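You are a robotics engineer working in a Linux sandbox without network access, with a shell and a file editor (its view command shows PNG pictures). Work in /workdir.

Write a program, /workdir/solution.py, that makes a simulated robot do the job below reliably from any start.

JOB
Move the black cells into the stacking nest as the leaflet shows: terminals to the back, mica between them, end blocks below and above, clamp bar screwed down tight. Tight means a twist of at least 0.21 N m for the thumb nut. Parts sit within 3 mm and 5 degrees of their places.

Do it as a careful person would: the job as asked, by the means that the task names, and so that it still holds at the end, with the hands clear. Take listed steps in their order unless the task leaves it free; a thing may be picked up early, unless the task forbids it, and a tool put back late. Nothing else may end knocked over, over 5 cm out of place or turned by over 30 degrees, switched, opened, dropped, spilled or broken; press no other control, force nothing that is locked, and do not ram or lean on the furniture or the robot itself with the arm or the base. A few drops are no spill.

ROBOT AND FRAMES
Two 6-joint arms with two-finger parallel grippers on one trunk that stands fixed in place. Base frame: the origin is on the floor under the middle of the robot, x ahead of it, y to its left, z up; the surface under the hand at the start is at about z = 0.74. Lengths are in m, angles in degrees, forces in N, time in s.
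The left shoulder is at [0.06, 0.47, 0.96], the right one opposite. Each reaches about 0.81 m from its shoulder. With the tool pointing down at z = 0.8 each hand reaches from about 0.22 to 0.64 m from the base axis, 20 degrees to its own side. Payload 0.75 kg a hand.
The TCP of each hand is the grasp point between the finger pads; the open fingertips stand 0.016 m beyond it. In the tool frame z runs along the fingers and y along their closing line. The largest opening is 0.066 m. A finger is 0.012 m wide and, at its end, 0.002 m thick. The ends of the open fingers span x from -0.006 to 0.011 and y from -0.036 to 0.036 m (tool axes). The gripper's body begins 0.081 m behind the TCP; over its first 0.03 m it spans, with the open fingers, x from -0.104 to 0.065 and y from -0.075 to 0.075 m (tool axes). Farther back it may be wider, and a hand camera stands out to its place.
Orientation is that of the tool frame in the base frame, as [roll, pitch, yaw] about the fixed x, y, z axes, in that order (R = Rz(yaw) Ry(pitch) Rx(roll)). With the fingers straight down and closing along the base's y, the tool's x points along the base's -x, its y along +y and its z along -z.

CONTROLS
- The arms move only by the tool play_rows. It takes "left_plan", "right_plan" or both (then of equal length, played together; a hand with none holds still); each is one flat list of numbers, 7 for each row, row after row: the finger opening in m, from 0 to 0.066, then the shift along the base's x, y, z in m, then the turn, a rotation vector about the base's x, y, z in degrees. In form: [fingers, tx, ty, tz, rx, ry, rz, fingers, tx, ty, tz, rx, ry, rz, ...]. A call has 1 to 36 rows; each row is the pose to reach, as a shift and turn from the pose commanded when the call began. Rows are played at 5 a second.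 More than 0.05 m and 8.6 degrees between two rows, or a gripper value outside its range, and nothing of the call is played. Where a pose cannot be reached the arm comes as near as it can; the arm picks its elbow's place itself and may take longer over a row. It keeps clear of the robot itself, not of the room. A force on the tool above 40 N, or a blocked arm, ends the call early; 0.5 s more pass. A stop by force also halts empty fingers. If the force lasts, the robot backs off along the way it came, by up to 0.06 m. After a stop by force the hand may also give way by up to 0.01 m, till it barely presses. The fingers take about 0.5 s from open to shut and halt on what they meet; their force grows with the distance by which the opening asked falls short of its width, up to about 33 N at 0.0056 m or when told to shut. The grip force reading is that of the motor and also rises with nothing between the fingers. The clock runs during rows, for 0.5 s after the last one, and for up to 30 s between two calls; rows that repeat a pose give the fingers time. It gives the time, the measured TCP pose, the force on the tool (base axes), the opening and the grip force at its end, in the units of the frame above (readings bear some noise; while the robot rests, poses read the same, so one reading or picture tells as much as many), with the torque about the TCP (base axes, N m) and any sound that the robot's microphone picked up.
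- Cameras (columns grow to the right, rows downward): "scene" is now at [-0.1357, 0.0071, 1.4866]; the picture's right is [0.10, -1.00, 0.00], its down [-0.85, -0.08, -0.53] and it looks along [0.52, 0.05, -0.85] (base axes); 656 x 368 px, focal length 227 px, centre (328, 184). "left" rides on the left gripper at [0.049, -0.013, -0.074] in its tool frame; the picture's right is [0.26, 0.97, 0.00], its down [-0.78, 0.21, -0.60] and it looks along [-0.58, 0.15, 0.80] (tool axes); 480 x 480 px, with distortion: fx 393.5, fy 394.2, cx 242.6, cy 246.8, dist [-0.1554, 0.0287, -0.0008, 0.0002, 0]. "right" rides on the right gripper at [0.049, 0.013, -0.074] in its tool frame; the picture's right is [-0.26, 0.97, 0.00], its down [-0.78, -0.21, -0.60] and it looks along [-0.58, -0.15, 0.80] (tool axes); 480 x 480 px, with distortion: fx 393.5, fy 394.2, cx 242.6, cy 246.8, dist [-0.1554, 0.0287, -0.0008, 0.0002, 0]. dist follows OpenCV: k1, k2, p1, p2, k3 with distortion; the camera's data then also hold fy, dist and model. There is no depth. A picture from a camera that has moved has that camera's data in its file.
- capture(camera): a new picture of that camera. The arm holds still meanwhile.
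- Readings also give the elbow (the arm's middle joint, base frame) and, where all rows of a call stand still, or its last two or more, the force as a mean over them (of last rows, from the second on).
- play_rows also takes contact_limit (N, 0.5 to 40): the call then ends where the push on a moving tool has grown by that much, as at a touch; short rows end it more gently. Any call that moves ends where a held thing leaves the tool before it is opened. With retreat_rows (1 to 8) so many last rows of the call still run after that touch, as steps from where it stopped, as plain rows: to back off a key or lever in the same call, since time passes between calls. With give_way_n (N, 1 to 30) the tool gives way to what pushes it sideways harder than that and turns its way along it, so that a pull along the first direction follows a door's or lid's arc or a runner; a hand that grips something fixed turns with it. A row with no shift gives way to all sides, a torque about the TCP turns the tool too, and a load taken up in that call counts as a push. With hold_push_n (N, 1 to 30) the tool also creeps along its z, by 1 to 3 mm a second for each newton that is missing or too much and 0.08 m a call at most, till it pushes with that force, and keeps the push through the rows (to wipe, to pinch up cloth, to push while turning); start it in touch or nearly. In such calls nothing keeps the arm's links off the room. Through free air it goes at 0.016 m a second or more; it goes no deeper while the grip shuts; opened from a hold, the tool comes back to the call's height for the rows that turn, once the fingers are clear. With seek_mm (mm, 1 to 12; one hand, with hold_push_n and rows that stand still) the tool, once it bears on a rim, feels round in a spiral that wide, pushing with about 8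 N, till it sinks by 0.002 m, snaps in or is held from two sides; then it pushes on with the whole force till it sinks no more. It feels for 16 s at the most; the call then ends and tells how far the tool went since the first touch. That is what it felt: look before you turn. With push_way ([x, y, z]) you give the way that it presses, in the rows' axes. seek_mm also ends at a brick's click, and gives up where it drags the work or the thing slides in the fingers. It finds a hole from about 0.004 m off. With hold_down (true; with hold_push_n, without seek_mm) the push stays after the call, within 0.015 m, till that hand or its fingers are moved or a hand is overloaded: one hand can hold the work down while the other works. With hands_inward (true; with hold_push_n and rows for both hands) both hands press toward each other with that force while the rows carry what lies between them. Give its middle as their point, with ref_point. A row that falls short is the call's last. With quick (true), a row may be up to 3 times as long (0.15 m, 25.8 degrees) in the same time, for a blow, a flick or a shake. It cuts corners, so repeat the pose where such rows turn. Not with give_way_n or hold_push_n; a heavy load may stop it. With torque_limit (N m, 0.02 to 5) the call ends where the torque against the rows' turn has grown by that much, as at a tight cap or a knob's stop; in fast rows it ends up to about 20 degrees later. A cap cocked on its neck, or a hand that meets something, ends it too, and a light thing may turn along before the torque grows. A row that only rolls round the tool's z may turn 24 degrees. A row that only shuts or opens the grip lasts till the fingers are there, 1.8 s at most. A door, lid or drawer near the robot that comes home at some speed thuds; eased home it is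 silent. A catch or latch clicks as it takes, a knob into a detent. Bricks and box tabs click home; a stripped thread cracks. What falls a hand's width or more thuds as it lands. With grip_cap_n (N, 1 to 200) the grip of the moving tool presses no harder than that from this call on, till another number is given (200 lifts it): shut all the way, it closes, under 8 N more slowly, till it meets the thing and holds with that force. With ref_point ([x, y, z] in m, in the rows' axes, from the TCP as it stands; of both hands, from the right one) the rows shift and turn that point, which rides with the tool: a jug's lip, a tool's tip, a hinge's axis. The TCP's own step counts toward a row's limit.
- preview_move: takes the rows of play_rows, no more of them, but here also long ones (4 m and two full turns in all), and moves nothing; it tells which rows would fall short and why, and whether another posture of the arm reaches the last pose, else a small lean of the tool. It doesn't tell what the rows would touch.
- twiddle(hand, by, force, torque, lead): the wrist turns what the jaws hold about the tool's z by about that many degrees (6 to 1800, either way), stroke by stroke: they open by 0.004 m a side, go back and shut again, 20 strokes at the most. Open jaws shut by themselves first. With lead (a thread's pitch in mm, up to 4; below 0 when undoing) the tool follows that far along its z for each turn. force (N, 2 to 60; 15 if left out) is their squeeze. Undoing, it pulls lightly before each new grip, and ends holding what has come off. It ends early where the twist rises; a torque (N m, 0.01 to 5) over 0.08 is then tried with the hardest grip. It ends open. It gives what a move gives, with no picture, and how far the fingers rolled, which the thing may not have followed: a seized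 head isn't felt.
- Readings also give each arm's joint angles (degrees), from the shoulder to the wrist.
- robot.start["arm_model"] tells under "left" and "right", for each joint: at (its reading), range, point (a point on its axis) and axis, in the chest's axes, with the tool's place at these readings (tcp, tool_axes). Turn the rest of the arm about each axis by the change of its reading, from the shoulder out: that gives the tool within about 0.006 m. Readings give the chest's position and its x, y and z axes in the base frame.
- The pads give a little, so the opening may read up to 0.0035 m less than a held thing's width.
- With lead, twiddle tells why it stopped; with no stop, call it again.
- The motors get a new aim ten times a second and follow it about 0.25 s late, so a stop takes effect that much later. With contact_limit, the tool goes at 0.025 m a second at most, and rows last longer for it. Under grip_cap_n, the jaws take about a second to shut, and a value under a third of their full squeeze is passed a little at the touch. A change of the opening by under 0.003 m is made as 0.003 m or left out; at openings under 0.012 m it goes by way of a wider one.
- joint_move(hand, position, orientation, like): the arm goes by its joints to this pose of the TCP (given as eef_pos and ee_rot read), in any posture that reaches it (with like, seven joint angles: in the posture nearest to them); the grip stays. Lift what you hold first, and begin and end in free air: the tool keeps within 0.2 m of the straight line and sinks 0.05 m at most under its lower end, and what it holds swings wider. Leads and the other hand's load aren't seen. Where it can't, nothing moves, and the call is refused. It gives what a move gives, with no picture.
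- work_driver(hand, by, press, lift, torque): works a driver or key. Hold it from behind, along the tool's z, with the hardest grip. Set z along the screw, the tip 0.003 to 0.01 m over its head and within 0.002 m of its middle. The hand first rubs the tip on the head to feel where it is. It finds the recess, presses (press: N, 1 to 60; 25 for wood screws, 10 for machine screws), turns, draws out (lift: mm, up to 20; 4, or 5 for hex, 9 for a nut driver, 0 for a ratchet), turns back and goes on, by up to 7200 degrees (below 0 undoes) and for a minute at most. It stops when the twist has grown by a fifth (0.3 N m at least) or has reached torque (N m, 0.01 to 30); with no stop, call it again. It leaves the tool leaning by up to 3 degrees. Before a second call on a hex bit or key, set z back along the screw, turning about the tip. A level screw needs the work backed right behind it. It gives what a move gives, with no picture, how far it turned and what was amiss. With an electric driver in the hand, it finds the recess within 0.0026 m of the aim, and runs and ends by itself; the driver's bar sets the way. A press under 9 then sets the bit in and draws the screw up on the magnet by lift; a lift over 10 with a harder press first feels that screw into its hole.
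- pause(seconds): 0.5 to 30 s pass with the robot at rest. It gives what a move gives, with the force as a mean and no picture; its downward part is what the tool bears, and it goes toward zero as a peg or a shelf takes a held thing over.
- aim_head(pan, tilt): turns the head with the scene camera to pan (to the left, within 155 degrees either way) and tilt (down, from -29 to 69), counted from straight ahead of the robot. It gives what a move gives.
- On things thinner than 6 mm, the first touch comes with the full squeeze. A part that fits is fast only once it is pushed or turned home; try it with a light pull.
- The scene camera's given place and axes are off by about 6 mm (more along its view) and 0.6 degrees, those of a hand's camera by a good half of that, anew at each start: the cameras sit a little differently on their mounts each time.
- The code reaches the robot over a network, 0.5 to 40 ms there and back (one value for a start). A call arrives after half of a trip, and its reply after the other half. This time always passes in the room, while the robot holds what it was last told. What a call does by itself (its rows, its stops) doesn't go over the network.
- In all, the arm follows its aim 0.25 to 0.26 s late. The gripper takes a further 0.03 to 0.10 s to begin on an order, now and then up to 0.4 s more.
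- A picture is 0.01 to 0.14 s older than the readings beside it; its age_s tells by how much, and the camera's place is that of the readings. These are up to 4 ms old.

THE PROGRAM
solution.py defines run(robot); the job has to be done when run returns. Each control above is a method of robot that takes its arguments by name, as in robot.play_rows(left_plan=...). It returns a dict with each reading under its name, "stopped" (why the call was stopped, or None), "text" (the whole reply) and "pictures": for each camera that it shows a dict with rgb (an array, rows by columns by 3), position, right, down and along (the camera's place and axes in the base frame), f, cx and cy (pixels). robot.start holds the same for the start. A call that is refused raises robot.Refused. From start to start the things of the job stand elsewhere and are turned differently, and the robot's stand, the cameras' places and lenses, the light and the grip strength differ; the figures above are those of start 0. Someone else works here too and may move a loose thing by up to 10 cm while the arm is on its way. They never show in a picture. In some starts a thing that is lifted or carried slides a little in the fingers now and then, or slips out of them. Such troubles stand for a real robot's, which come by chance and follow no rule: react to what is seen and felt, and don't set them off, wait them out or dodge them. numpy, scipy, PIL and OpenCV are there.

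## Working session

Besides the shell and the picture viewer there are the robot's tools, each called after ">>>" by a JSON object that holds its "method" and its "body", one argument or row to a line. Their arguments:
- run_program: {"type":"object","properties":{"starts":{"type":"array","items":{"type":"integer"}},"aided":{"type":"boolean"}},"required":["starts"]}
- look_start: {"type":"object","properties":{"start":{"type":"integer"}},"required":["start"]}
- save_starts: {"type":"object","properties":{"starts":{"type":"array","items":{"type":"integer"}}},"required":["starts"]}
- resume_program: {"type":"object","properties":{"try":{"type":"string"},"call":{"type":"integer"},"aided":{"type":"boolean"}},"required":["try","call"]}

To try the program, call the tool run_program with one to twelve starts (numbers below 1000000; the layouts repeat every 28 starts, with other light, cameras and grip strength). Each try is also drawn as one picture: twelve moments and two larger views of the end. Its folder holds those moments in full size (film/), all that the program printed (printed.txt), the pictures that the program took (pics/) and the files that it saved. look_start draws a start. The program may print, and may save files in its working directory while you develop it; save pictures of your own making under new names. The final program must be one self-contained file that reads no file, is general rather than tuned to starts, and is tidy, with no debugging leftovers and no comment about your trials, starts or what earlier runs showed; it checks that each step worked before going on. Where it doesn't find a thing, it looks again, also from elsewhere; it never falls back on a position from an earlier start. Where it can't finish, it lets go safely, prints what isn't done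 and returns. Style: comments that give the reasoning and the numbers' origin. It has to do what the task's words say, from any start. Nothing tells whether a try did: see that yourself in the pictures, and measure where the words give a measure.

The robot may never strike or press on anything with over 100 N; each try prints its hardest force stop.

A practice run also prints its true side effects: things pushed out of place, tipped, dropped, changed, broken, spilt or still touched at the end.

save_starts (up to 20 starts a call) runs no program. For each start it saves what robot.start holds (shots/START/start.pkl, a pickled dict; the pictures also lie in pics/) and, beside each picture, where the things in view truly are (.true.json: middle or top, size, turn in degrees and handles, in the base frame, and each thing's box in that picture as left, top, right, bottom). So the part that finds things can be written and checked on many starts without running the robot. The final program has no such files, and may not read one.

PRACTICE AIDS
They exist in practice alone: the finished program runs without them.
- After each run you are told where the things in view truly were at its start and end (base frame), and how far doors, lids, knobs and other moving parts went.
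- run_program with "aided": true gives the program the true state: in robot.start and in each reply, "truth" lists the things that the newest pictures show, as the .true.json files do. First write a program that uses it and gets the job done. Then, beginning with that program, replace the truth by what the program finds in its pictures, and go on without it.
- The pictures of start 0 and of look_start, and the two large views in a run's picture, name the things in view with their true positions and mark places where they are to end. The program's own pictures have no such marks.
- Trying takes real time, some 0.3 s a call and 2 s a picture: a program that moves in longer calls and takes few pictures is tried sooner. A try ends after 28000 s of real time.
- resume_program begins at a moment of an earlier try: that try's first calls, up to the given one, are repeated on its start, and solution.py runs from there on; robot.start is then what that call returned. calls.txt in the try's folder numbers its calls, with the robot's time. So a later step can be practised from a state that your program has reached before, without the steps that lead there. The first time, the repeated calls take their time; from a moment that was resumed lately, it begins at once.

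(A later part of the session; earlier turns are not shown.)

```bash
cd /workdir && sed -n 488,640p runs/037_start58/printed.txt | grep -v "head " | cut -c1-190
```

```text
CHECKPOINT 13 call 456 t=884.3,919.1 cpu=262
  look134 c459 left fix 114/153 d=[-0.5 -0.3  0.2 -0.1  0.1 -0.3] | 185/197 d=[-0.1  0.2 -1.5  0.2 -0.5 -0. ]
    take bar left lean-18.0 tilt0.0 yaw180.0 x0.0 al-0.0 d-2.0 off [ 0.3  0.7 34.   0.4  0.5  0.3]
  look135 c462 left fix 84/131 d=[-0.4  0.  -0.5  0.   0.1 -0.1] | 210/222 d=[-0.2  0.9 -0.1  0.2  0.  -0. ]
    take bar left lean-18.0 tilt0.0 yaw180.0 x-0.0 al-0.0 d-2.0 off [ 0.3  0.9 18.7  0.1  0.1  0.2]
    at grip [-0.4 -1.   1.2 -0.4 -0.   0. ] touch False F[0.5, -0.3, 2.4] T[0.07, 0.08, -0.05] 
    opening 0.0234 27.9
  look136 c466 left fix 69/103 d=[ 0.1  0.3 -0.1  0.1 -0.  -0.1] | 198/210 d=[-0.   0.1  0.2  0.1  0.2  0.1]
    held lean-18.3 tilt-0.1 yaw-180.0 x0.1 al-1.1 d-0.7 at [-115.0, -3.9, 37.7, 0.4, -0.8, 0.0] 0.0234
    to seat 0.0 [0. 0. 0. 0. 0.] fall 1
    STOP F[-0.3, -0.2, -3.0] T[-0.09, -0.03, 0.02] stopped in row 4 (left hand): the held thing left the tool; the commanded pose is now the measured one
Trouble: the left arm was stopped on its way: stopped in row 4 (left hand): the held thing left the tool; the commanded pose is now the measured one
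      candidate bar [-124.   -6.] 0 0.92
        fit 62 80 [-114.8, -4.3, 6.1, -0.1, 0.0, 0.1]
      candidate nut [-166.   33.] 0 0.88
        fit 19 21 [-159.0, 34.9, 9.1, -0.0, 0.0, 0.0]
  look137 c472 scene fix 612/677 d=[-1.4 -3.7 -1.   0.2 -0.1  0.2]
  look138 c474 left fix 523/613 d=[ 0.6 -0.6  0.4 -0.1 -0.3  0.1] | 17/20 d=[-0.7 -0.2  0.1  0.   0.1  0. ]
    missing []
CHECKPOINT 13 call 474 t=956.1,925.5 cpu=266
  look139 c476 left fix 436/467 d=[-0.7 -2.1  0.8 -0.2  0.1 -0.1] | 67/88 d=[ 5.   0.1  0.   0.2  0.  -0.1]
    take bar left lean21.0 tilt0.0 yaw0.0 x-0.0 al-0.0 d-2.0 off [ 4.9  1.7 31.9  0.6  0.2  0.2]
  look140 c479 left fix 409/445 d=[ 0.2 -0.2 -0.8 -0.   0.  -0. ] | 136/158 d=[ 0.3  0.1 -1.1 -0.3  0.5 -0.1]
    take bar left lean21.0 tilt0.0 yaw0.0 x-0.0 al-0.0 d-2.0 off [ 0.8  0.9 19.2  0.5  0.5  0. ]
    at grip [-0.8  0.5 -0.9  0.1  0.1  0.1] touch False F[-4.3, 4.9, 3.0] T[0.05, -0.06, 0.03] 
    opening 0.0234 27.6
  look141 c483 left fix 291/323 d=[ 0.2 -0.3  0.  -0.  -0.   0. ] | 150/172 d=[-0.1  0.  -0.2 -0.1 -0.1  0. ]
    held lean20.9 tilt0.1 yaw-0.0 x-0.0 al0.7 d-3.0 at [-114.4, -3.1, 36.4, 0.4, 0.8, -0.0] 0.0234
    to seat 0.0 [0. 0. 0. 0. 0.] fall 1
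  look142 c485 left fix 190/197 d=[ 0.6  0.6 -0.1  0.1 -0.   0. ] | 134/145 d=[0.3 0.  0.7 0.  3.3 0. ]
    held lean24.2 tilt0.0 yaw0.0 x-0.1 al0.5 d-2.3 at [3.0, 2.8, 184.3, 3.9, 0.1, 0.1] 0.0234
    to seat 0.0 [0. 0. 0. 0. 0.] fall 1
  look143 c489 left fix 184/197 d=[0.1 0.4 0.1 0.  0.  0.1] | 126/139 d=[ 0.1  0.   0.2 -0.  -0.4 -0.2]
    held lean23.8 tilt0.0 yaw-0.2 x-0.1 al0.5 d-2.0 at [-0.8, -0.6, 182.5, -0.2, 0.0, 0.2] 0.0234
  look144 c493 left fix 176/195 d=[-0.   0.1  0.1 -0.  -0.  -0. ] | 126/138 d=[-0.   0.  -0.   0.  -0.2  0. ]
    held lean23.6 tilt0.0 yaw-0.1 x-0.1 al0.5 d-2.0 at [0.1, -1.2, 182.0, -0.0, -0.4, -0.3] 0.0234
  look145 c497 left fix 192/202 d=[-0.1 -0.1 -0.2 -0.   0.  -0. ] | 126/138 d=[-0.  -0.  -0.1  0.  -0.1  0. ]
    held lean23.5 tilt0.0 yaw-0.1 x-0.1 al0.6 d-2.1 at [1.0, -0.7, 184.1, -0.3, -0.1, 0.1] 0.0234
  look146 c499 left fix 170/198 d=[-0.  -0.1  0.1 -0.   0.  -0. ] | 128/140 d=[-0.  -0.  -0.   0.  -0.1  0. ]
    held lean23.3 tilt0.0 yaw-0.1 x-0.1 al0.6 d-2.2 at [0.4, -0.5, 184.4, -0.4, 0.0, -0.1] 0.0234
      lower [-0.4 -2.2  3.5 -0.7 -0.2 -0.1] F[0.4, -0.3, 2.2] T[-0.09, 0.07, 0.0] 
      lower [-1.  -1.5  1.7 -0.3  0.   0.2] F[2.1, -2.5, 1.7] T[-0.33, -0.02, 0.05] 
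  look147 c502 left fix 172/190 d=[-0.1 -0.4 -0.5 -0.1  0.  -0. ] | 128/142 d=[-0.1 -0.  -0.3  0.  -3.7  0.1]
    held lean19.7 tilt0.0 yaw-0.0 x-0.1 al0.7 d-2.4 at [-0.8, -2.1, 170.0, -4.0, -0.1, 0.1] 0.0234
    entered -1 8 [-0.8 -2.1  1.4 -4.  -0.2  0.1]
    caught
    to seat 0.0 [0. 0. 0. 0. 0.] fall 1
  look148 c507 left fix 188/196 d=[ 0.3  0.1 -0.  -0.   0.   0.2] | 135/148 d=[ 0.   0.   0.1  0.  -0.1 -0. ]
    held lean19.6 tilt0.0 yaw-0.1 x-0.1 al0.7 d-2.3 at [0.1, -0.8, 183.7, -0.1, -0.1, -0.0] 0.0234
      lower [ 2.8  1.   3.5 -0.4 -0.4  0. ] F[1.5, -1.0, 2.6] T[-0.11, 0.11, -0.07] 
      lower [ 1.3  1.3  0.5 -0.   0.3  0.8] F[-3.9, 3.5, 0.4] T[-0.31, -0.07, 0.08] 
  look149 c510 left fix 166/188 d=[-0.2  0.1  0.2  0.  -0.  -0.1] | 137/149 d=[-0.1  0.  -0.2 -0.  -4.3 -0. ]
    held lean15.2 tilt0.0 yaw-0.1 x-0.1 al0.9 d-2.4 at [1.5, 0.7, 169.5, -4.3, 0.2, 0.6] 0.0234
    entered -1 8 [ 1.5  0.7  0.9 -4.3  0.1  0.6]
    caught
    to seat 0.0 [0. 0. 0. 0. 0.] fall 1
  look150 c515 left fix 181/186 d=[ 0.2  0.2  0.5  0.  -0.1  0. ] | 144/156 d=[ 0.  0.  0.  0. -0.  0.]
    held lean15.2 tilt0.0 yaw-0.1 x-0.1 al0.9 d-2.4 at [0.9, -0.0, 185.1, 0.3, -0.4, -0.0] 0.0234
      lower [ 2.2 -0.4  7.3 -0.7 -0.7 -0.1] F[7.8, -5.8, 0.9] T[-0.11, 0.09, -0.04] 
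      lower [ 2.2 -0.8  4.4 -0.5 -0.4  0.1] F[0.9, -0.2, 2.9] T[-0.22, 0.1, -0.06] 
      lower [ 0.8 -0.3 -0.1 -0.3  0.   0.7] F[2.5, -1.9, 2.5] T[-0.26, -0.04, 0.05] 
  look151 c519 left fix 166/174 d=[-0.1 -0.2 -0.3 -0.   0.  -0. ] | 143/155 d=[-0.  -0.  -0.1 -0.  -4.7 -0. ]
    held lean10.5 tilt0.0 yaw-0.1 x-0.1 al1.1 d-2.4 at [0.8, -1.3, 168.5, -5.0, -0.1, 0.6] 0.0234
    entered -1 8 [ 0.9 -1.3 -0.2 -5.  -0.1  0.6]
    caught
    to seat 1.2 [0. 0. 0. 0. 0.] fall 1
  look152 c524 left fix 212/219 d=[ 0.1  0.3  0.5  0.  -0.1  0.1] | 132/145 d=[ 0.   0.   0.  -0.  -0.1 -0. ]
    held lean10.4 tilt0.0 yaw-0.2 x-0.1 al1.1 d-2.4 at [-0.1, 0.6, 181.4, 0.0, -0.2, 0.1] 0.0234
      lower [-0.2  1.5  1.4 -0.3 -0.1  0.1] F[-0.3, 0.9, -1.5] T[-0.17, -0.09, 0.05] 
  look153 c526 left fix 158/161 d=[ 0.2 -0.3 -0.5 -0.1 -0.  -0.1] | 162/174 d=[-0.   0.  -0.   0.  -4.1  0.1]
    held lean6.4 tilt0.0 yaw-0.0 x-0.1 al1.2 d-2.3 at [0.1, 0.5, 169.8, -4.4, -0.2, -0.1] 0.0234
    entered -1 8 [ 0.1  0.5  1.1 -4.4 -0.2 -0.1]
    caught
    lay bar [-97.0, 207.0, 22.0, 0.0, 0.0, -0.0] [1.2]
  look154 c529 left fix 178/201 d=[-0.9 -0.4  0.7  0.1  0.1 -0.3] | 145/168 d=[-0.   0.  -0.1 -0.   0.1 -0. ]
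    held lean6.5 tilt0.0 yaw-0.0 x-0.1 al1.2 d-2.4 at [-96.3, 205.5, 53.6, 0.2, -0.0, -0.5] 0.0234
    laid [-95.5, 206.7, 26.0, -0.3, -0.3, -0.1] F[-3.8, 2.2, 16.2] T[-0.03, 0.36, -0.08] 
  look155 c533 left fix 225/259 d=[-0.  -0.1 -0.2  0.   0.  -0. ] | 137/160 d=[-0.2 -0.   0.1  0.3 -0.  -0.1]
    rests [-95.7, 206.6, 26.1, 0.3, -0.0, -0.2] 0.83
  look156 c536 left fix 168/199 d=[-0.4 -1.1 -0.6 -0.4 -0.  -0. ] | 151/175 d=[-0.2  0.  -0.5  0.1  0.1  0.1]
    take bar left lean-18.0 tilt0.0 yaw0.0 x0.0 al0.0 d-2.0 off [ 1.3  3.3 31.8  0.5  0.6  0.2]
  look157 c539 left fix 137/176 d=[-0.1 -0.2  0.  -0.1 -0.   0. ] | 161/186 d=[ 0.  0. -0. -0.  0.  0.]
    take bar left lean-18.0 tilt0.0 yaw0.0 x0.0 al0.0 d-2.0 off [ 1.   0.  20.2  0.   0.3  0.2]
    at grip [-0.6  0.4 -0.9 -0.2  0.   0.5] touch False F[-0.4, -0.6, 1.0] T[0.02, -0.02, -0.02] 
    opening 0.0234 27.9
  look158 c543 left fix 98/101 d=[ 0.2  0.4 -0.   0.1 -0.  -0. ] | 190/201 d=[ 0.   0.  -0.1 -0.1 -0.3  0.2]
    held lean-18.1 tilt0.0 yaw0.2 x-0.0 al0.3 d-3.1 at [-94.6, 204.2, 59.6, -0.3, 0.0, 0.3] 0.0234
    to seat 0.0 [  0.   0.   0.   0. 180.] fall 1
  look159 c546 left fix 179/195 d=[ 0.8  1.4 -0.2  0.2  0.1  0.1] | 205/216 d=[-0.  -0.   0.1  0.   0.1 -0. ]
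    held lean-18.1 tilt-0.0 yaw0.2 x-0.0 al0.3 d-2.9 at [1.9, 2.0, 189.7, -0.4, -0.2, -179.7] 0.0234
  look160 c550 left fix 178/201 d=[ 0.3  0.2 -0.1 -0.   0.   0. ] | 205/216 d=[-0.   0.   0.1  0.   0.  -0. ]
    held lean-18.0 tilt-0.0 yaw0.2 x-0.0 al0.3 d-2.9 at [-0.2, -1.0, 184.0, 0.2, 0.1, 179.9] 0.0234
  look161 c554 left fix 193/208 d=[ 0.   0.1  0.1 -0.   0.1 -0. ] | 194/205 d=[-0.  -0.   0.   0.   0.1 -0. ]
    held lean-18.0 tilt-0.0 yaw0.2 x-0.0 al0.3 d-2.8 at [-1.1, 0.9, 178.8, -0.1, -0.1, -179.8] 0.0234
  look162 c558 left fix 204/220 d=[-0.1  0.1  0.2 -0.   0.  -0. ] | 193/205 d=[-0.   0.   0.   0.   0.1 -0. ]
    held lean-17.9 tilt-0.0 yaw0.2 x-0.1 al0.3 d-2.8 at [-1.9, -0.3, 181.2, 0.1, -0.3, 180.0] 0.0234
  look163 c560 left fix 189/200 d=[ 0.1  0.1 -0.1  0.  -0.  -0. ] | 205/217 d=[ 0.  0. -0. -0.  0.  0.]
    held lean-17.9 tilt-0.0 yaw0.2 x-0.1 al0.3 d-2.9 at [-0.9, -0.5, 183.6, 0.1, 0.0, 179.8] 0.0234
      lower [ 2.6 -1.   5.8 -0.3 -0.6  0.2] F[0.6, 0.2, 2.9] T[0.27, 0.07, -0.06] 
      lower [ 1.2 -0.2  0.9 -0.1 -0.3 -0.2] F[2.2, -2.1, 3.0] T[0.29, 0.01, -0.07] 
  look164 c563 left fix 165/182 d=[ 0.2 -0.   0.  -0.   0.  -0.1] | 204/204 d=[ 0.  -0.  -0.  -0.  -4.2  0. ]
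    held lean-22.1 tilt-0.0 yaw0.2 x-0.0 al0.5 d-2.9 at [0.6, -1.0, 169.7, -3.9, 0.4, 179.7] 0.0234
    entered 0 8 [ 0.6 -1.   1.   3.9 -0.4 -0.3]
    caught
    to seat 0.0 [  0.   0.   0.   0. 180.] fall 1
  look165 c566 left fix 181/203 d=[-0. -0. -0.  0.  0.  0.] | 202/203 d=[ 0.  -0.  -0.  -0.  -0.1  0. ]
    held lean-22.1 tilt-0.0 yaw0.2 x-0.0 al0.5 d-2.9 at [-1.1, -1.1, 183.4, 0.2, 0.3, -179.9] 0.0234
  look166 c569 left fix 180/200 d=[-0.   0.   0.1  0.   0.   0. ] | 203/204 d=[-0.  0.  0.  0. -0.  0.]
    held lean-22.2 tilt-0.0 yaw0.2 x-0.0 al0.5 d-2.8 at [-0.9, -0.9, 182.9, 0.1, 0.2, -180.0] 0.0234
      lower [ 0.6  0.6  2.7 -0.1 -0.1  0.2] F[0.8, -1.2, 3.0] T[0.31, 0.04, -0.08] 
      lower [ 0.5  0.6  2.3 -0.1 -0.1  0.1] F[0.7, 0.8, 2.1] T[0.26, 0.06, 0.01] 
  look167 c572 left fix 148/176 d=[ 0.1 -0.   0.1 -0.  -0.  -0. ] | 199/202 d=[-0.  -0.   0.1  0.1 -3.3 -0.2]
    held lean-25.5 tilt-0.0 yaw0.0 x0.0 al0.6 d-2.7 at [-0.2, -0.2, 171.2, -3.1, 0.3, -179.8] 0.0234
    entered 0 8 [-0.2 -0.2  2.5  3.1 -0.3  0.2]
    caught
    to seat 0.0 [  0.   0.   0.   0. 180.] fall 1
  look168 c577 left fix 190/221 d=[ 0.1  0.1 -0.6  0.1 -0.  -0. ] | 195/202 d=[ 0.   0.  -0.   0.  -0.1 -0. ]
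    held lean-25.6 tilt-0.0 yaw-0.0 x0.0 al0.7 d-2.8 at [-1.4, -1.4, 183.0, -0.0, 0.2, 179.9] 0.0234
  look169 c581 left fix 181/212 d=[-0.1 -0.2  0.1  0.   0.   0. ] | 195/202 d=[-0.  -0.   0.  -0.  -0.1  0. ]
    held lean-25.7 tilt-0.0 yaw-0.0 x0.0 al0.7 d-2.7 at [0.0, -1.1, 181.4, 0.1, 0.2, 180.0] 0.0234
      lower [ 1.1  0.4  1.6 -0.1 -0.3  0.3] F[1.9, -0.3, 2.6] T[0.27, 0.02, -0.05] 
  look170 c583 left fix 159/192 d=[-0.2 -0.3  0.   0.  -0.  -0.1] | 191/203 d=[-0.   0.   0.1  0.  -3.8 -0. ]
    held lean-29.4 tilt-0.0 yaw-0.0 x0.0 al0.8 d-2.6 at [0.4, -0.3, 170.6, -3.6, 0.5, -179.8] 0.0234
    entered -1 8 [ 0.4 -0.3  1.9  3.6 -0.4  0.3]
    caught
    to seat 0.0 [  0.   0.   0.   0. 180.] fall 1
  look171 c586 left fix 218/260 d=[ 0.2  0.1 -0.1  0.  -0.1  0. ] | 189/203 d=[ 0.   0.  -0.  -0.  -0.1  0. ]
    held lean-29.5 tilt-0.0 yaw-0.0 x-0.0 al0.8 d-2.6 at [-1.0, -0.7, 182.4, -0.1, -0.0, 180.0] 0.0234
      lower [ 0.6  0.1  2.5 -0.2  0.   0.3] F[-0.5, 0.4, 2.9] T[0.32, 0.09, 0.0] 
  look172 c588 left fix 197/238 d=[-0.4  0.   0.4  0.   0.  -0. ] | 185/202 d=[-0.1 -0.   0.1  0.1 -3.4 -0.1]
    held lean-32.9 tilt-0.0 yaw-0.2 x-0.0 al1.0 d-2.5 at [-0.4, -0.6, 171.4, -3.1, 0.1, -179.7] 0.0234
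    entered 0 8 [-0.4 -0.6  2.8  3.1 -0.1  0.3]
    caught
    lay bar [-97.0, 207.0, 22.0, -0.0, 0.0, -0.0] [1.2]
  look173 c592 left fix 113/127 d=[-0.5 -1.6 -0.7 -0.4  0.1 -0.2] | 177/179 d=[ 0.1 -0.  -0.1 -0.  -0.1  0. ]
    held lean-33.0 tilt-0.0 yaw-0.1 x0.0 al1.0 d-2.6 at [-97.2, 203.9, 52.0, -1.2, -0.1, -0.0] 0.0234
  look174 c596 left fix 100/129 d=[-0.5 -0.1 -0.2 -0.  -0.2 -0.1] | 151/151 d=[-0.   0.   0.  -0.  -0.1  0. ]
```

```bash
cd /workdir && cat src/e_arm.py src/c_shapes.py
```

```text
# ---------------------------------------------------------------------------
# An arm: where it truly is, and how to bring it somewhere in spite of friction.
# ---------------------------------------------------------------------------
class Trouble(Exception):
    """A step didn't work out."""


class Arm:
    # The true angles (degrees) and the shoulder's place (m) differ from the readings by a part
    # that lasts through a start and one that changes with posture and load: their spreads.
    LASTING = np.r_[1.0, 1.5, 2.0, 3.0, 3.0, 4.0, 12 * MM, 12 * MM, 8 * MM]
    CHANGING = np.r_[0.15, 0.3, 0.4, 0.7, 0.7, 0.7, np.full(3, 1 * MM)]
    STILL = np.array([0.04, 0.12, 0.2, 0.15, 0.2, 0.15])    # a joint this near to its goal is left alone

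    def __init__(self, robot, name):
        self.robot, self.name = robot, name
        self.side = 1 if name == "left" else -1
        self.shoulder = np.array([0.06, 0.47 * self.side, 0.96])
        self.error = np.zeros(18)
        self.doubt = np.diag(np.r_[self.LASTING, self.CHANGING] ** 2)
        # Friction and weight keep each joint off its aim: in row 0 when it has turned backward,
        # in row 1 when forward. These are learnt: slowly for all postures, quickly for the present one.
        self.usual_lag = np.array([[0.15, 0.45, 0.75, 0.15, 0.15, 0.2], [-0.15, 0.1, 0.0, -0.2, -0.2, -0.1]])
        self.local_lag = np.zeros((2, 6))
        self.note(robot.start)
        self.anchor(np.full(6, -1))
        self.q_looked = self.q
        self.asked = self.opening
        self.told_mount = inv(self.read) @ Picture(robot.start["pictures"][name]).T
        self.mount = self.told_mount
        self.held, self.parked = None, False

    def note(self, reply):
        self.reply = reply
        self.read = pose(reply[self.name + "_eef_pos"],
                         Rotation.from_euler("xyz", reply[self.name + "_ee_rot"], degrees=True).as_matrix())
        self.q = backward(self.shoulder, self.read)[0]
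        self.opening = reply[self.name + "_opening"]
        self.borne = reply[self.name + "_contact_force"][2]     # how hard something holds the tool up

    def links(self, q, error=None):
        error = self.error[:9] + self.error[9:] if error is None else error
        return forward(self.shoulder + error[6:], q + error[:6])

    @property
    def tool(self):
        """The tool's true pose, as well as it is known."""
        return self.links(self.q)[0][0]

    def angles(self, T, straightest=0.0):
        """The readings at which the tool truly is at these poses."""
        error = self.error[:9] + self.error[9:]
        return backward(self.shoulder + error[6:], T, straightest) - error[:6]

    def expect(self):
        """The covariance of the tool's true pose before a new picture, and its slopes by the errors."""
        kept = 0.985 * np.exp(-np.linalg.norm(self.q - self.q_looked) / 100)
        keep = np.r_[np.ones(9), np.full(9, kept)]
        self.error, self.q_looked = self.error * keep, self.q
        self.doubt = self.doubt * np.outer(keep, keep) + np.diag(np.r_[np.zeros(9), (1 - kept ** 2) * self.CHANGING ** 2])
        error, here = self.error[:9] + self.error[9:], self.tool
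        slopes = np.array([between(here, self.links(self.q, error + 1e-3 * d)[0][0]) / 1e-3 for d in np.eye(9)]).T
        slopes = np.c_[slopes, slopes]
        return slopes @ self.doubt @ slopes.T, slopes

    def learn(self, view, slopes):
        """Correct the errors by the tool's pose as a picture gave it (a Kalman step)."""
        gain = self.doubt @ slopes.T @ np.linalg.inv(view.doubt)
        for _ in range(2):
            self.error = self.error + gain @ between(self.tool, view.tool)
        self.doubt = self.doubt - gain @ (view.doubt - view.doubt_left) @ gain.T

    def lengths(self, path, mm, degrees):
        """How many rows of that length the steps between rows of angles take."""
        tools = forward(self.shoulder, path)[0]
        steps = np.array([between(a, b) for a, b in zip(tools, tools[1:])]) / spread(mm, degrees)
        return np.maximum(np.linalg.norm(steps.reshape(-1, 2, 3), axis=2).max(1), abs(np.diff(path, axis=0)).max(1) / degrees)

    def play(self, aims, opening, **options):
        """Play rows of aimed angles, split where they are near the robot's limits. Returns why it stopped, or None."""
        path = np.vstack([self.aim, aims])
        lengths = self.lengths(path, 45, 8) / (3 if options.get("quick") else 1)
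        aims = np.vstack([np.linspace(a, b, int(length) + 2)[1:] for a, b, length in zip(path, aims, lengths)])
        for some in np.array_split(aims, (len(aims) - 1) // 36 + 1):
            start = forward(self.shoulder, self.aim)[0][0]
            rows = [np.r_[np.clip(opening, 0, 0.066), between(start, T) / spread(1000, 1)] for T in forward(self.shoulder, some)[0]]
            self.note(self.robot.play_rows(**{self.name + "_plan": np.ravel(rows).tolist()}, **options))
            self.aim, self.asked, self.parked = some[-1], opening, False
            if self.reply["stopped"]:
                return self.reply["stopped"]
        return None

    def lag(self, q, way):
        """Each joint's lag at these angles, after turning backward (0), forward (1) or in an unknown way (-1)."""
        tool = forward(self.shoulder, q * (0, 1, 1, 1, 1, 1))[0][0]
        load = np.sin(np.radians(q[1])) + 0.62 * np.sin(np.radians(q[1] + q[2])) + 0.2 * tool[0, 2]
        lags = self.usual_lag + self.local_lag
        lags[:, 1] += np.array([1.25, 0.3]) * load      # the shoulder's friction grows with the arm's leverage
        return np.where(way < 0, lags.mean(0), lags[way, np.arange(6)])

    def follow(self, path, opening=None, pace=1.0, free=True, **options):
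        """Go through these rows of angles, easing in and out. free: nothing is expected to hold the tool back."""
        path = np.vstack([self.q, np.clip(path, LOWEST, HIGHEST)])
        done = np.r_[0, np.cumsum(self.lengths(path, 25 * pace, 7 * pace) + 1e-6)]
        count = int(np.ceil(done[-1] + min(2, done[-1])))
        speed = np.minimum(np.minimum(np.arange(count) + 1, count - np.arange(count)), 3)
        goals = np.array([np.interp(np.cumsum(speed) / speed.sum() * done[-1], done, joint) for joint in path.T]).T
        self.local_lag *= np.exp(-(abs(np.diff(path, axis=0)).sum(0) / 5) ** 2)
        aims, aim, at, way = [], self.aim, self.q, np.full(6, -1)
        for goal in goals:
            moves = (abs(goal - at) > self.STILL) | ((way >= 0) & ((goal > at) == way))
            way = np.where(moves, goal > at, way)
            aim, at = np.where(moves, goal - self.lag(goal, way), aim), np.where(moves, goal, at)
            aims.append(aim)
        aims = np.maximum(aims + aims[-1:], LOWEST - 1)
        stopped = self.play(aims, self.asked if opening is None else opening, **options)
        if not stopped and abs(self.q - goals[-1]).max() > 12:
            stopped = "it fell short"
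        LOG.append(dict(arm=self.name, goal=goals[-1], aim=self.aim, q=self.q, way=way, start=path[0], free=free, stopped=stopped, t=self.reply['t'], held=self.held and self.held.kind, force=self.reply[self.name+'_contact_force']))  # DEV
        if stopped:
            say('STOP', force(self))  # DEV
            self.anchor(way)
        elif free or self.borne < 6:
            moved = np.flatnonzero(way >= 0)
            surprise = np.clip(self.q - self.aim - self.lag(self.q, way), -1, 1)[moved]
            self.usual_lag[way[moved], moved] += 0.2 * surprise * free
            self.local_lag[way[moved], moved] += 0.5 * surprise
        return stopped

    def anchor(self, way):
        """At the start and after a stop the robot's aim isn't known; a move by joints to the very spot sets it.

        High over the bench that move also turns the wrist back, should the robot have flipped it."""
        self.aim = np.clip(self.q - self.lag(self.q, way), LOWEST, HIGHEST)
        T = forward(self.shoulder, self.aim)[0][0]
        like = list(self.reply[self.name + "_joint angles"])
        if T[2, 3] > BENCH_Z + 0.22:
            like = like[:4] + self.aim[3:].tolist()
        try:
            self.note(self.robot.joint_move(hand=self.name, position=T[:3, 3].tolist(), like=like,
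                                            orientation=Rotation.from_matrix(T[:3, :3]).as_euler("xyz", degrees=True).tolist()))
        except self.robot.Refused:      # then the aim is about where the arm stopped
            self.aim = self.q

    def line(self, goal, start=None, straightest=0.0):
        """Rows of angles along the straight way to a true pose."""
        start = self.tool if start is None else start
        step = between(start, goal)
        count = int(np.abs(step / spread(8, 3)).max()) + 1
        return self.angles([nudged(start, step * (i + 1) / count) for i in range(count)], straightest)

    def move(self, goal, **options):
        return self.follow(self.line(goal), **options)

    def settle(self, goal, within, **options):
        """Move, up to three times, until the tool is within these bounds of a true pose. Returns why it stopped, or None."""
        for _ in range(3):
            stopped = (abs(between(self.tool, goal)) > within).any() and self.move(goal, **options)
            if stopped:
                return stopped
        return None

    def fingers(self, opening, rows=2):
        if self.play(np.array([self.aim] * rows), opening):
            self.anchor(np.full(6, -1))


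# ---------------------------------------------------------------------------
# Shapes, in mm, as measured in close pictures. The bench frame has its origin
# on the bench under the nest's middle, x to the back and y to the left. A part
# has its origin in its middle, x across it (a cell's terminals at +x), y along.
# ---------------------------------------------------------------------------
BENCH_Z = 0.74
NEST_FLOOR = 22 * MM
GUIDE_Y, GUIDE_TOP = 63.4 * MM, 151 * MM    # where the corner guides begin, and their height
STUD_Y, STUD_TOP = 97 * MM, 171 * MM
RAILS = (-160, -260, -335, -435)
POCKETS = [(x, y) for y in (207, 380) for x in (-97, -7, 83)]
SIZE = {kind: np.array(size) * MM for kind, size in {
    "block": (52, 148, 12), "cell": (52, 148, 14), "mica": (52, 148, 3), "bar": (24, 220, 12),
    "nut": (30, 30, 18)}.items()}
STACK = ["block"] + ["cell", "mica"] * 5 + ["cell", "block"]


def fixture_solids():
    """Nest, feed plate with its pockets, and rails."""
    solids = [box((-69, 69), (-121, 123), (0, 8.6), "grey"), box((-152, 129), (123, 462), (0, 8.6), "grey"),
              box((-55, 55), (-117, 117), (8.6, 22.2), "metal")]
    for sx, sy in itertools.product((-1, 1), repeat=2):
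        # A corner guide: two liners that leave 54 x 150 mm and flare at the top, a post and its gusset.
        side = [(x, y, z) for y in (63.4, 79.5) for x, z in ((27, 22), (32.2, 22), (32.2, 150.7), (30, 150.7), (27, 144))]
        end = [(x, y, z) for x in (16.4, 26.5) for y, z in ((74.7, 22), (79.8, 22), (79.8, 150.7), (77.6, 150.7), (74.7, 144))]
        post = list(itertools.product((32.2, 38.3), (63.5, 79.2), (22, 147.2)))
        gusset = [(x, y, z) for y in (69, 74) for x, z in ((38.3, 22), (53.8, 22), (38.3, 85))]
        solids += [Solid(np.array(points) * (sx, sy, 1) * MM, stuff)
                   for points, stuff in ((side, "black"), (end, "black"), (post, "orange"), (gusset, "orange"))]
    for y in (-96.9, 96.9):
        solids += [cylinder(0, y, 8.5, (22, 144.3), "metal"), cylinder(0, y, 3.7, (144.3, 171), "metal")]
    for (x, y), s in itertools.product(POCKETS, (-1, 1)):
        solids += [box((x - 21.8, x + 21.2), (y + s * 52.8, y + s * 79.5), (8.6, 16), "orange"),
                   box((x - 21.8, x + 21.2), (y + s * 75.9, y + s * 79.5), (16, 20), "orange")]
    return solids + [box((-169.5, 144.5), (y - 4.5, y + 4.5), (0, 10), "metal") for y in RAILS]


FIXTURE = fixture_solids()
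BENCH = [box((-220, 280), (-520, 520), (-30, 0), "green", False)]
SOLIDS = {
    "cell": [box((-26, 26), (-74, 74), (-7, 7), "black"), box((-18.4, 8.3), (-35.3, 35.3), (6, 7.1), "white"),
             box((17, 27), (30, 54), (-7, 7.1), "red"), box((17, 27), (-54, -30), (-7, 7.1), "white"),
             box((-26.2, -25), (-72, 72), (-5.5, 5.5), "grey")],
    "mica": [box((-26, 26), (-74, 74), (-1.5, 1.5), "tan")],
    "block": [box((-26, 26), (-74, 74), (-6, 6), "metal")],
    "bar": [box((-12, 12), (-110, 110), (-6, 6), "orange")]
           + [cylinder(0, y, 4.6, (5, 6.05), "black", sides=12) for y in (-96.9, 96.9)],
    "nut": [cylinder(0, 0, 15, (-4.5, 9), "black"), cylinder(0, 0, 8.5, (-9, -4.5), "black")],
}


def finger_solids(opening):
    """The fingers in the tool's frame. They taper to their ends; farther up they only hide the view."""
    end = [(x, y, 15.7) for x in (-1, 9) for y in (0, 1.5)]
    middle = [(-14.9, 3.6, -25), (-14.9, 19, -25), (17, 5, -25), (17, 19.6, -25)]
    root = [(x, y, -42) for x in (-21.5, 21.5) for y in (5, 26)] + [(x, y, -72) for x in (-19, 19) for y in (7, 26)]
    return [Solid((np.array(points) * MM + (0, opening / 2, 0)) * (1, s, 1), "finger", outline)
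            for s in (-1, 1) for points, outline in ((end + middle, True), (middle + root, False))]
```

```bash
cd /workdir && cat mont.py | head -30; ls runs/037_start58 | head -20; ls runs/037_start58/pics | sed -n 140,160p; cat runs/037_start58/calls.txt | sed -n 495,530p
```

```text
import sys,cv2,numpy as np,os
def mont(files,out,cols=3,scale=1.0,rot=False):
    ims=[]
    for f in files:
        im=cv2.imread(f) if isinstance(f,str) else f.copy()
        if rot: im=np.ascontiguousarray(im[::-1,::-1])
        if scale!=1: im=cv2.resize(im,None,fx=scale,fy=scale,interpolation=cv2.INTER_CUBIC if scale>1 else cv2.INTER_AREA)
        if isinstance(f,str): cv2.putText(im,os.path.basename(f)[:-4],(5,20),0,0.6,(0,0,255),2)
        ims.append(im)
    H=max(i.shape[0] for i in ims);W=max(i.shape[1] for i in ims)
    ims=[cv2.copyMakeBorder(i,0,H-i.shape[0],0,W-i.shape[1],0) for i in ims]
    while len(ims)%cols: ims.append(np.zeros_like(ims[0]))
    cv2.imwrite(out,np.vstack([np.hstack(ims[i:i+cols]) for i in range(0,len(ims),cols)]))
if __name__=='__main__':
    out,cols,scale,rot=sys.argv[1],int(sys.argv[2]),float(sys.argv[3]),int(sys.argv[4])
    mont(sys.argv[5:],out,cols,scale,rot)
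calls.txt
ck1017.pkl
ck1305.pkl
ck138.pkl
ck1591.pkl
ck16.pkl
ck164.pkl
ck1799.pkl
ck215.pkl
ck239.pkl
ck274.pkl
ck300.pkl
ck334.pkl
ck359.pkl
ck380.pkl
ck406.pkl
ck429.pkl
ck456.pkl
ck474.pkl
ck70.pkl
1136_left.png
113_left.json
113_left.png
1141_left.json
1141_left.png
1145_left.json
1145_left.png
1148_left.json
1148_left.png
1152_left.json
1152_left.png
1156_left.json
1156_left.png
1160_left.json
1160_left.png
1165_left.json
1165_left.png
1169_left.json
1169_left.png
1173_left.json
1173_left.png
495 983.7 s play_rows
496 984.6 s play_rows
497 984.6 s capture
498 986.2 s play_rows
499 986.2 s capture
500 988.3 s play_rows
501 989.3 s play_rows
502 989.3 s capture
503 991.5 s play_rows
504 992.7 s play_rows
505 993.6 s play_rows
506 994.5 s play_rows
507 994.6 s capture
508 996.8 s play_rows
509 997.8 s play_rows
510 997.8 s capture
511 1000.0 s play_rows
512 1001.1 s play_rows
513 1002.0 s play_rows
514 1003.0 s play_rows
515 1003.0 s capture
516 1005.2 s play_rows
517 1006.3 s play_rows
518 1007.3 s play_rows
519 1007.3 s capture
520 1009.7 s play_rows
521 1011.0 s play_rows
522 1012.0 s play_rows
523 1013.0 s play_rows
524 1013.0 s capture
525 1015.1 s play_rows
526 1015.1 s capture
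527 1017.4 s play_rows
528 1023.7 s play_rows
529 1023.7 s capture
530 1026.2 s play_rows
```

```bash
cd /workdir && R=runs/037_start58 && python3 mont.py tmp/m.png 3 1.2 0 $R/v146.jpg $R/v147.jpg $R/v153.jpg $R/v163.jpg $R/v164.jpg $R/v167.jpg && python3 mont.py tmp/m2.png 3 1.2 1 $R/pics/499_left.png $R/pics/502_left.png $R/pics/526_left.png $R/pics/560_left.png $R/pics/563_left.png $R/pics/572_left.png
```

```text
[ WARN:0@0.005] global loadsave.cpp:275 findDecoder imread_('runs/037_start58/pics/499_left.png'): can't open/read file: check file path/integrity
Traceback (most recent call last):
  File "/workdir/mont.py", line 16, in <module>
    mont(sys.argv[5:],out,cols,scale,rot)
    ~~~~^^^^^^^^^^^^^^^^^^^^^^^^^^^^^^^^^
  File "/workdir/mont.py", line 6, in mont
    if rot: im=np.ascontiguousarray(im[::-1,::-1])
                                    ~~^^^^^^^^^^^
TypeError: 'NoneType' object is not subscriptable
```

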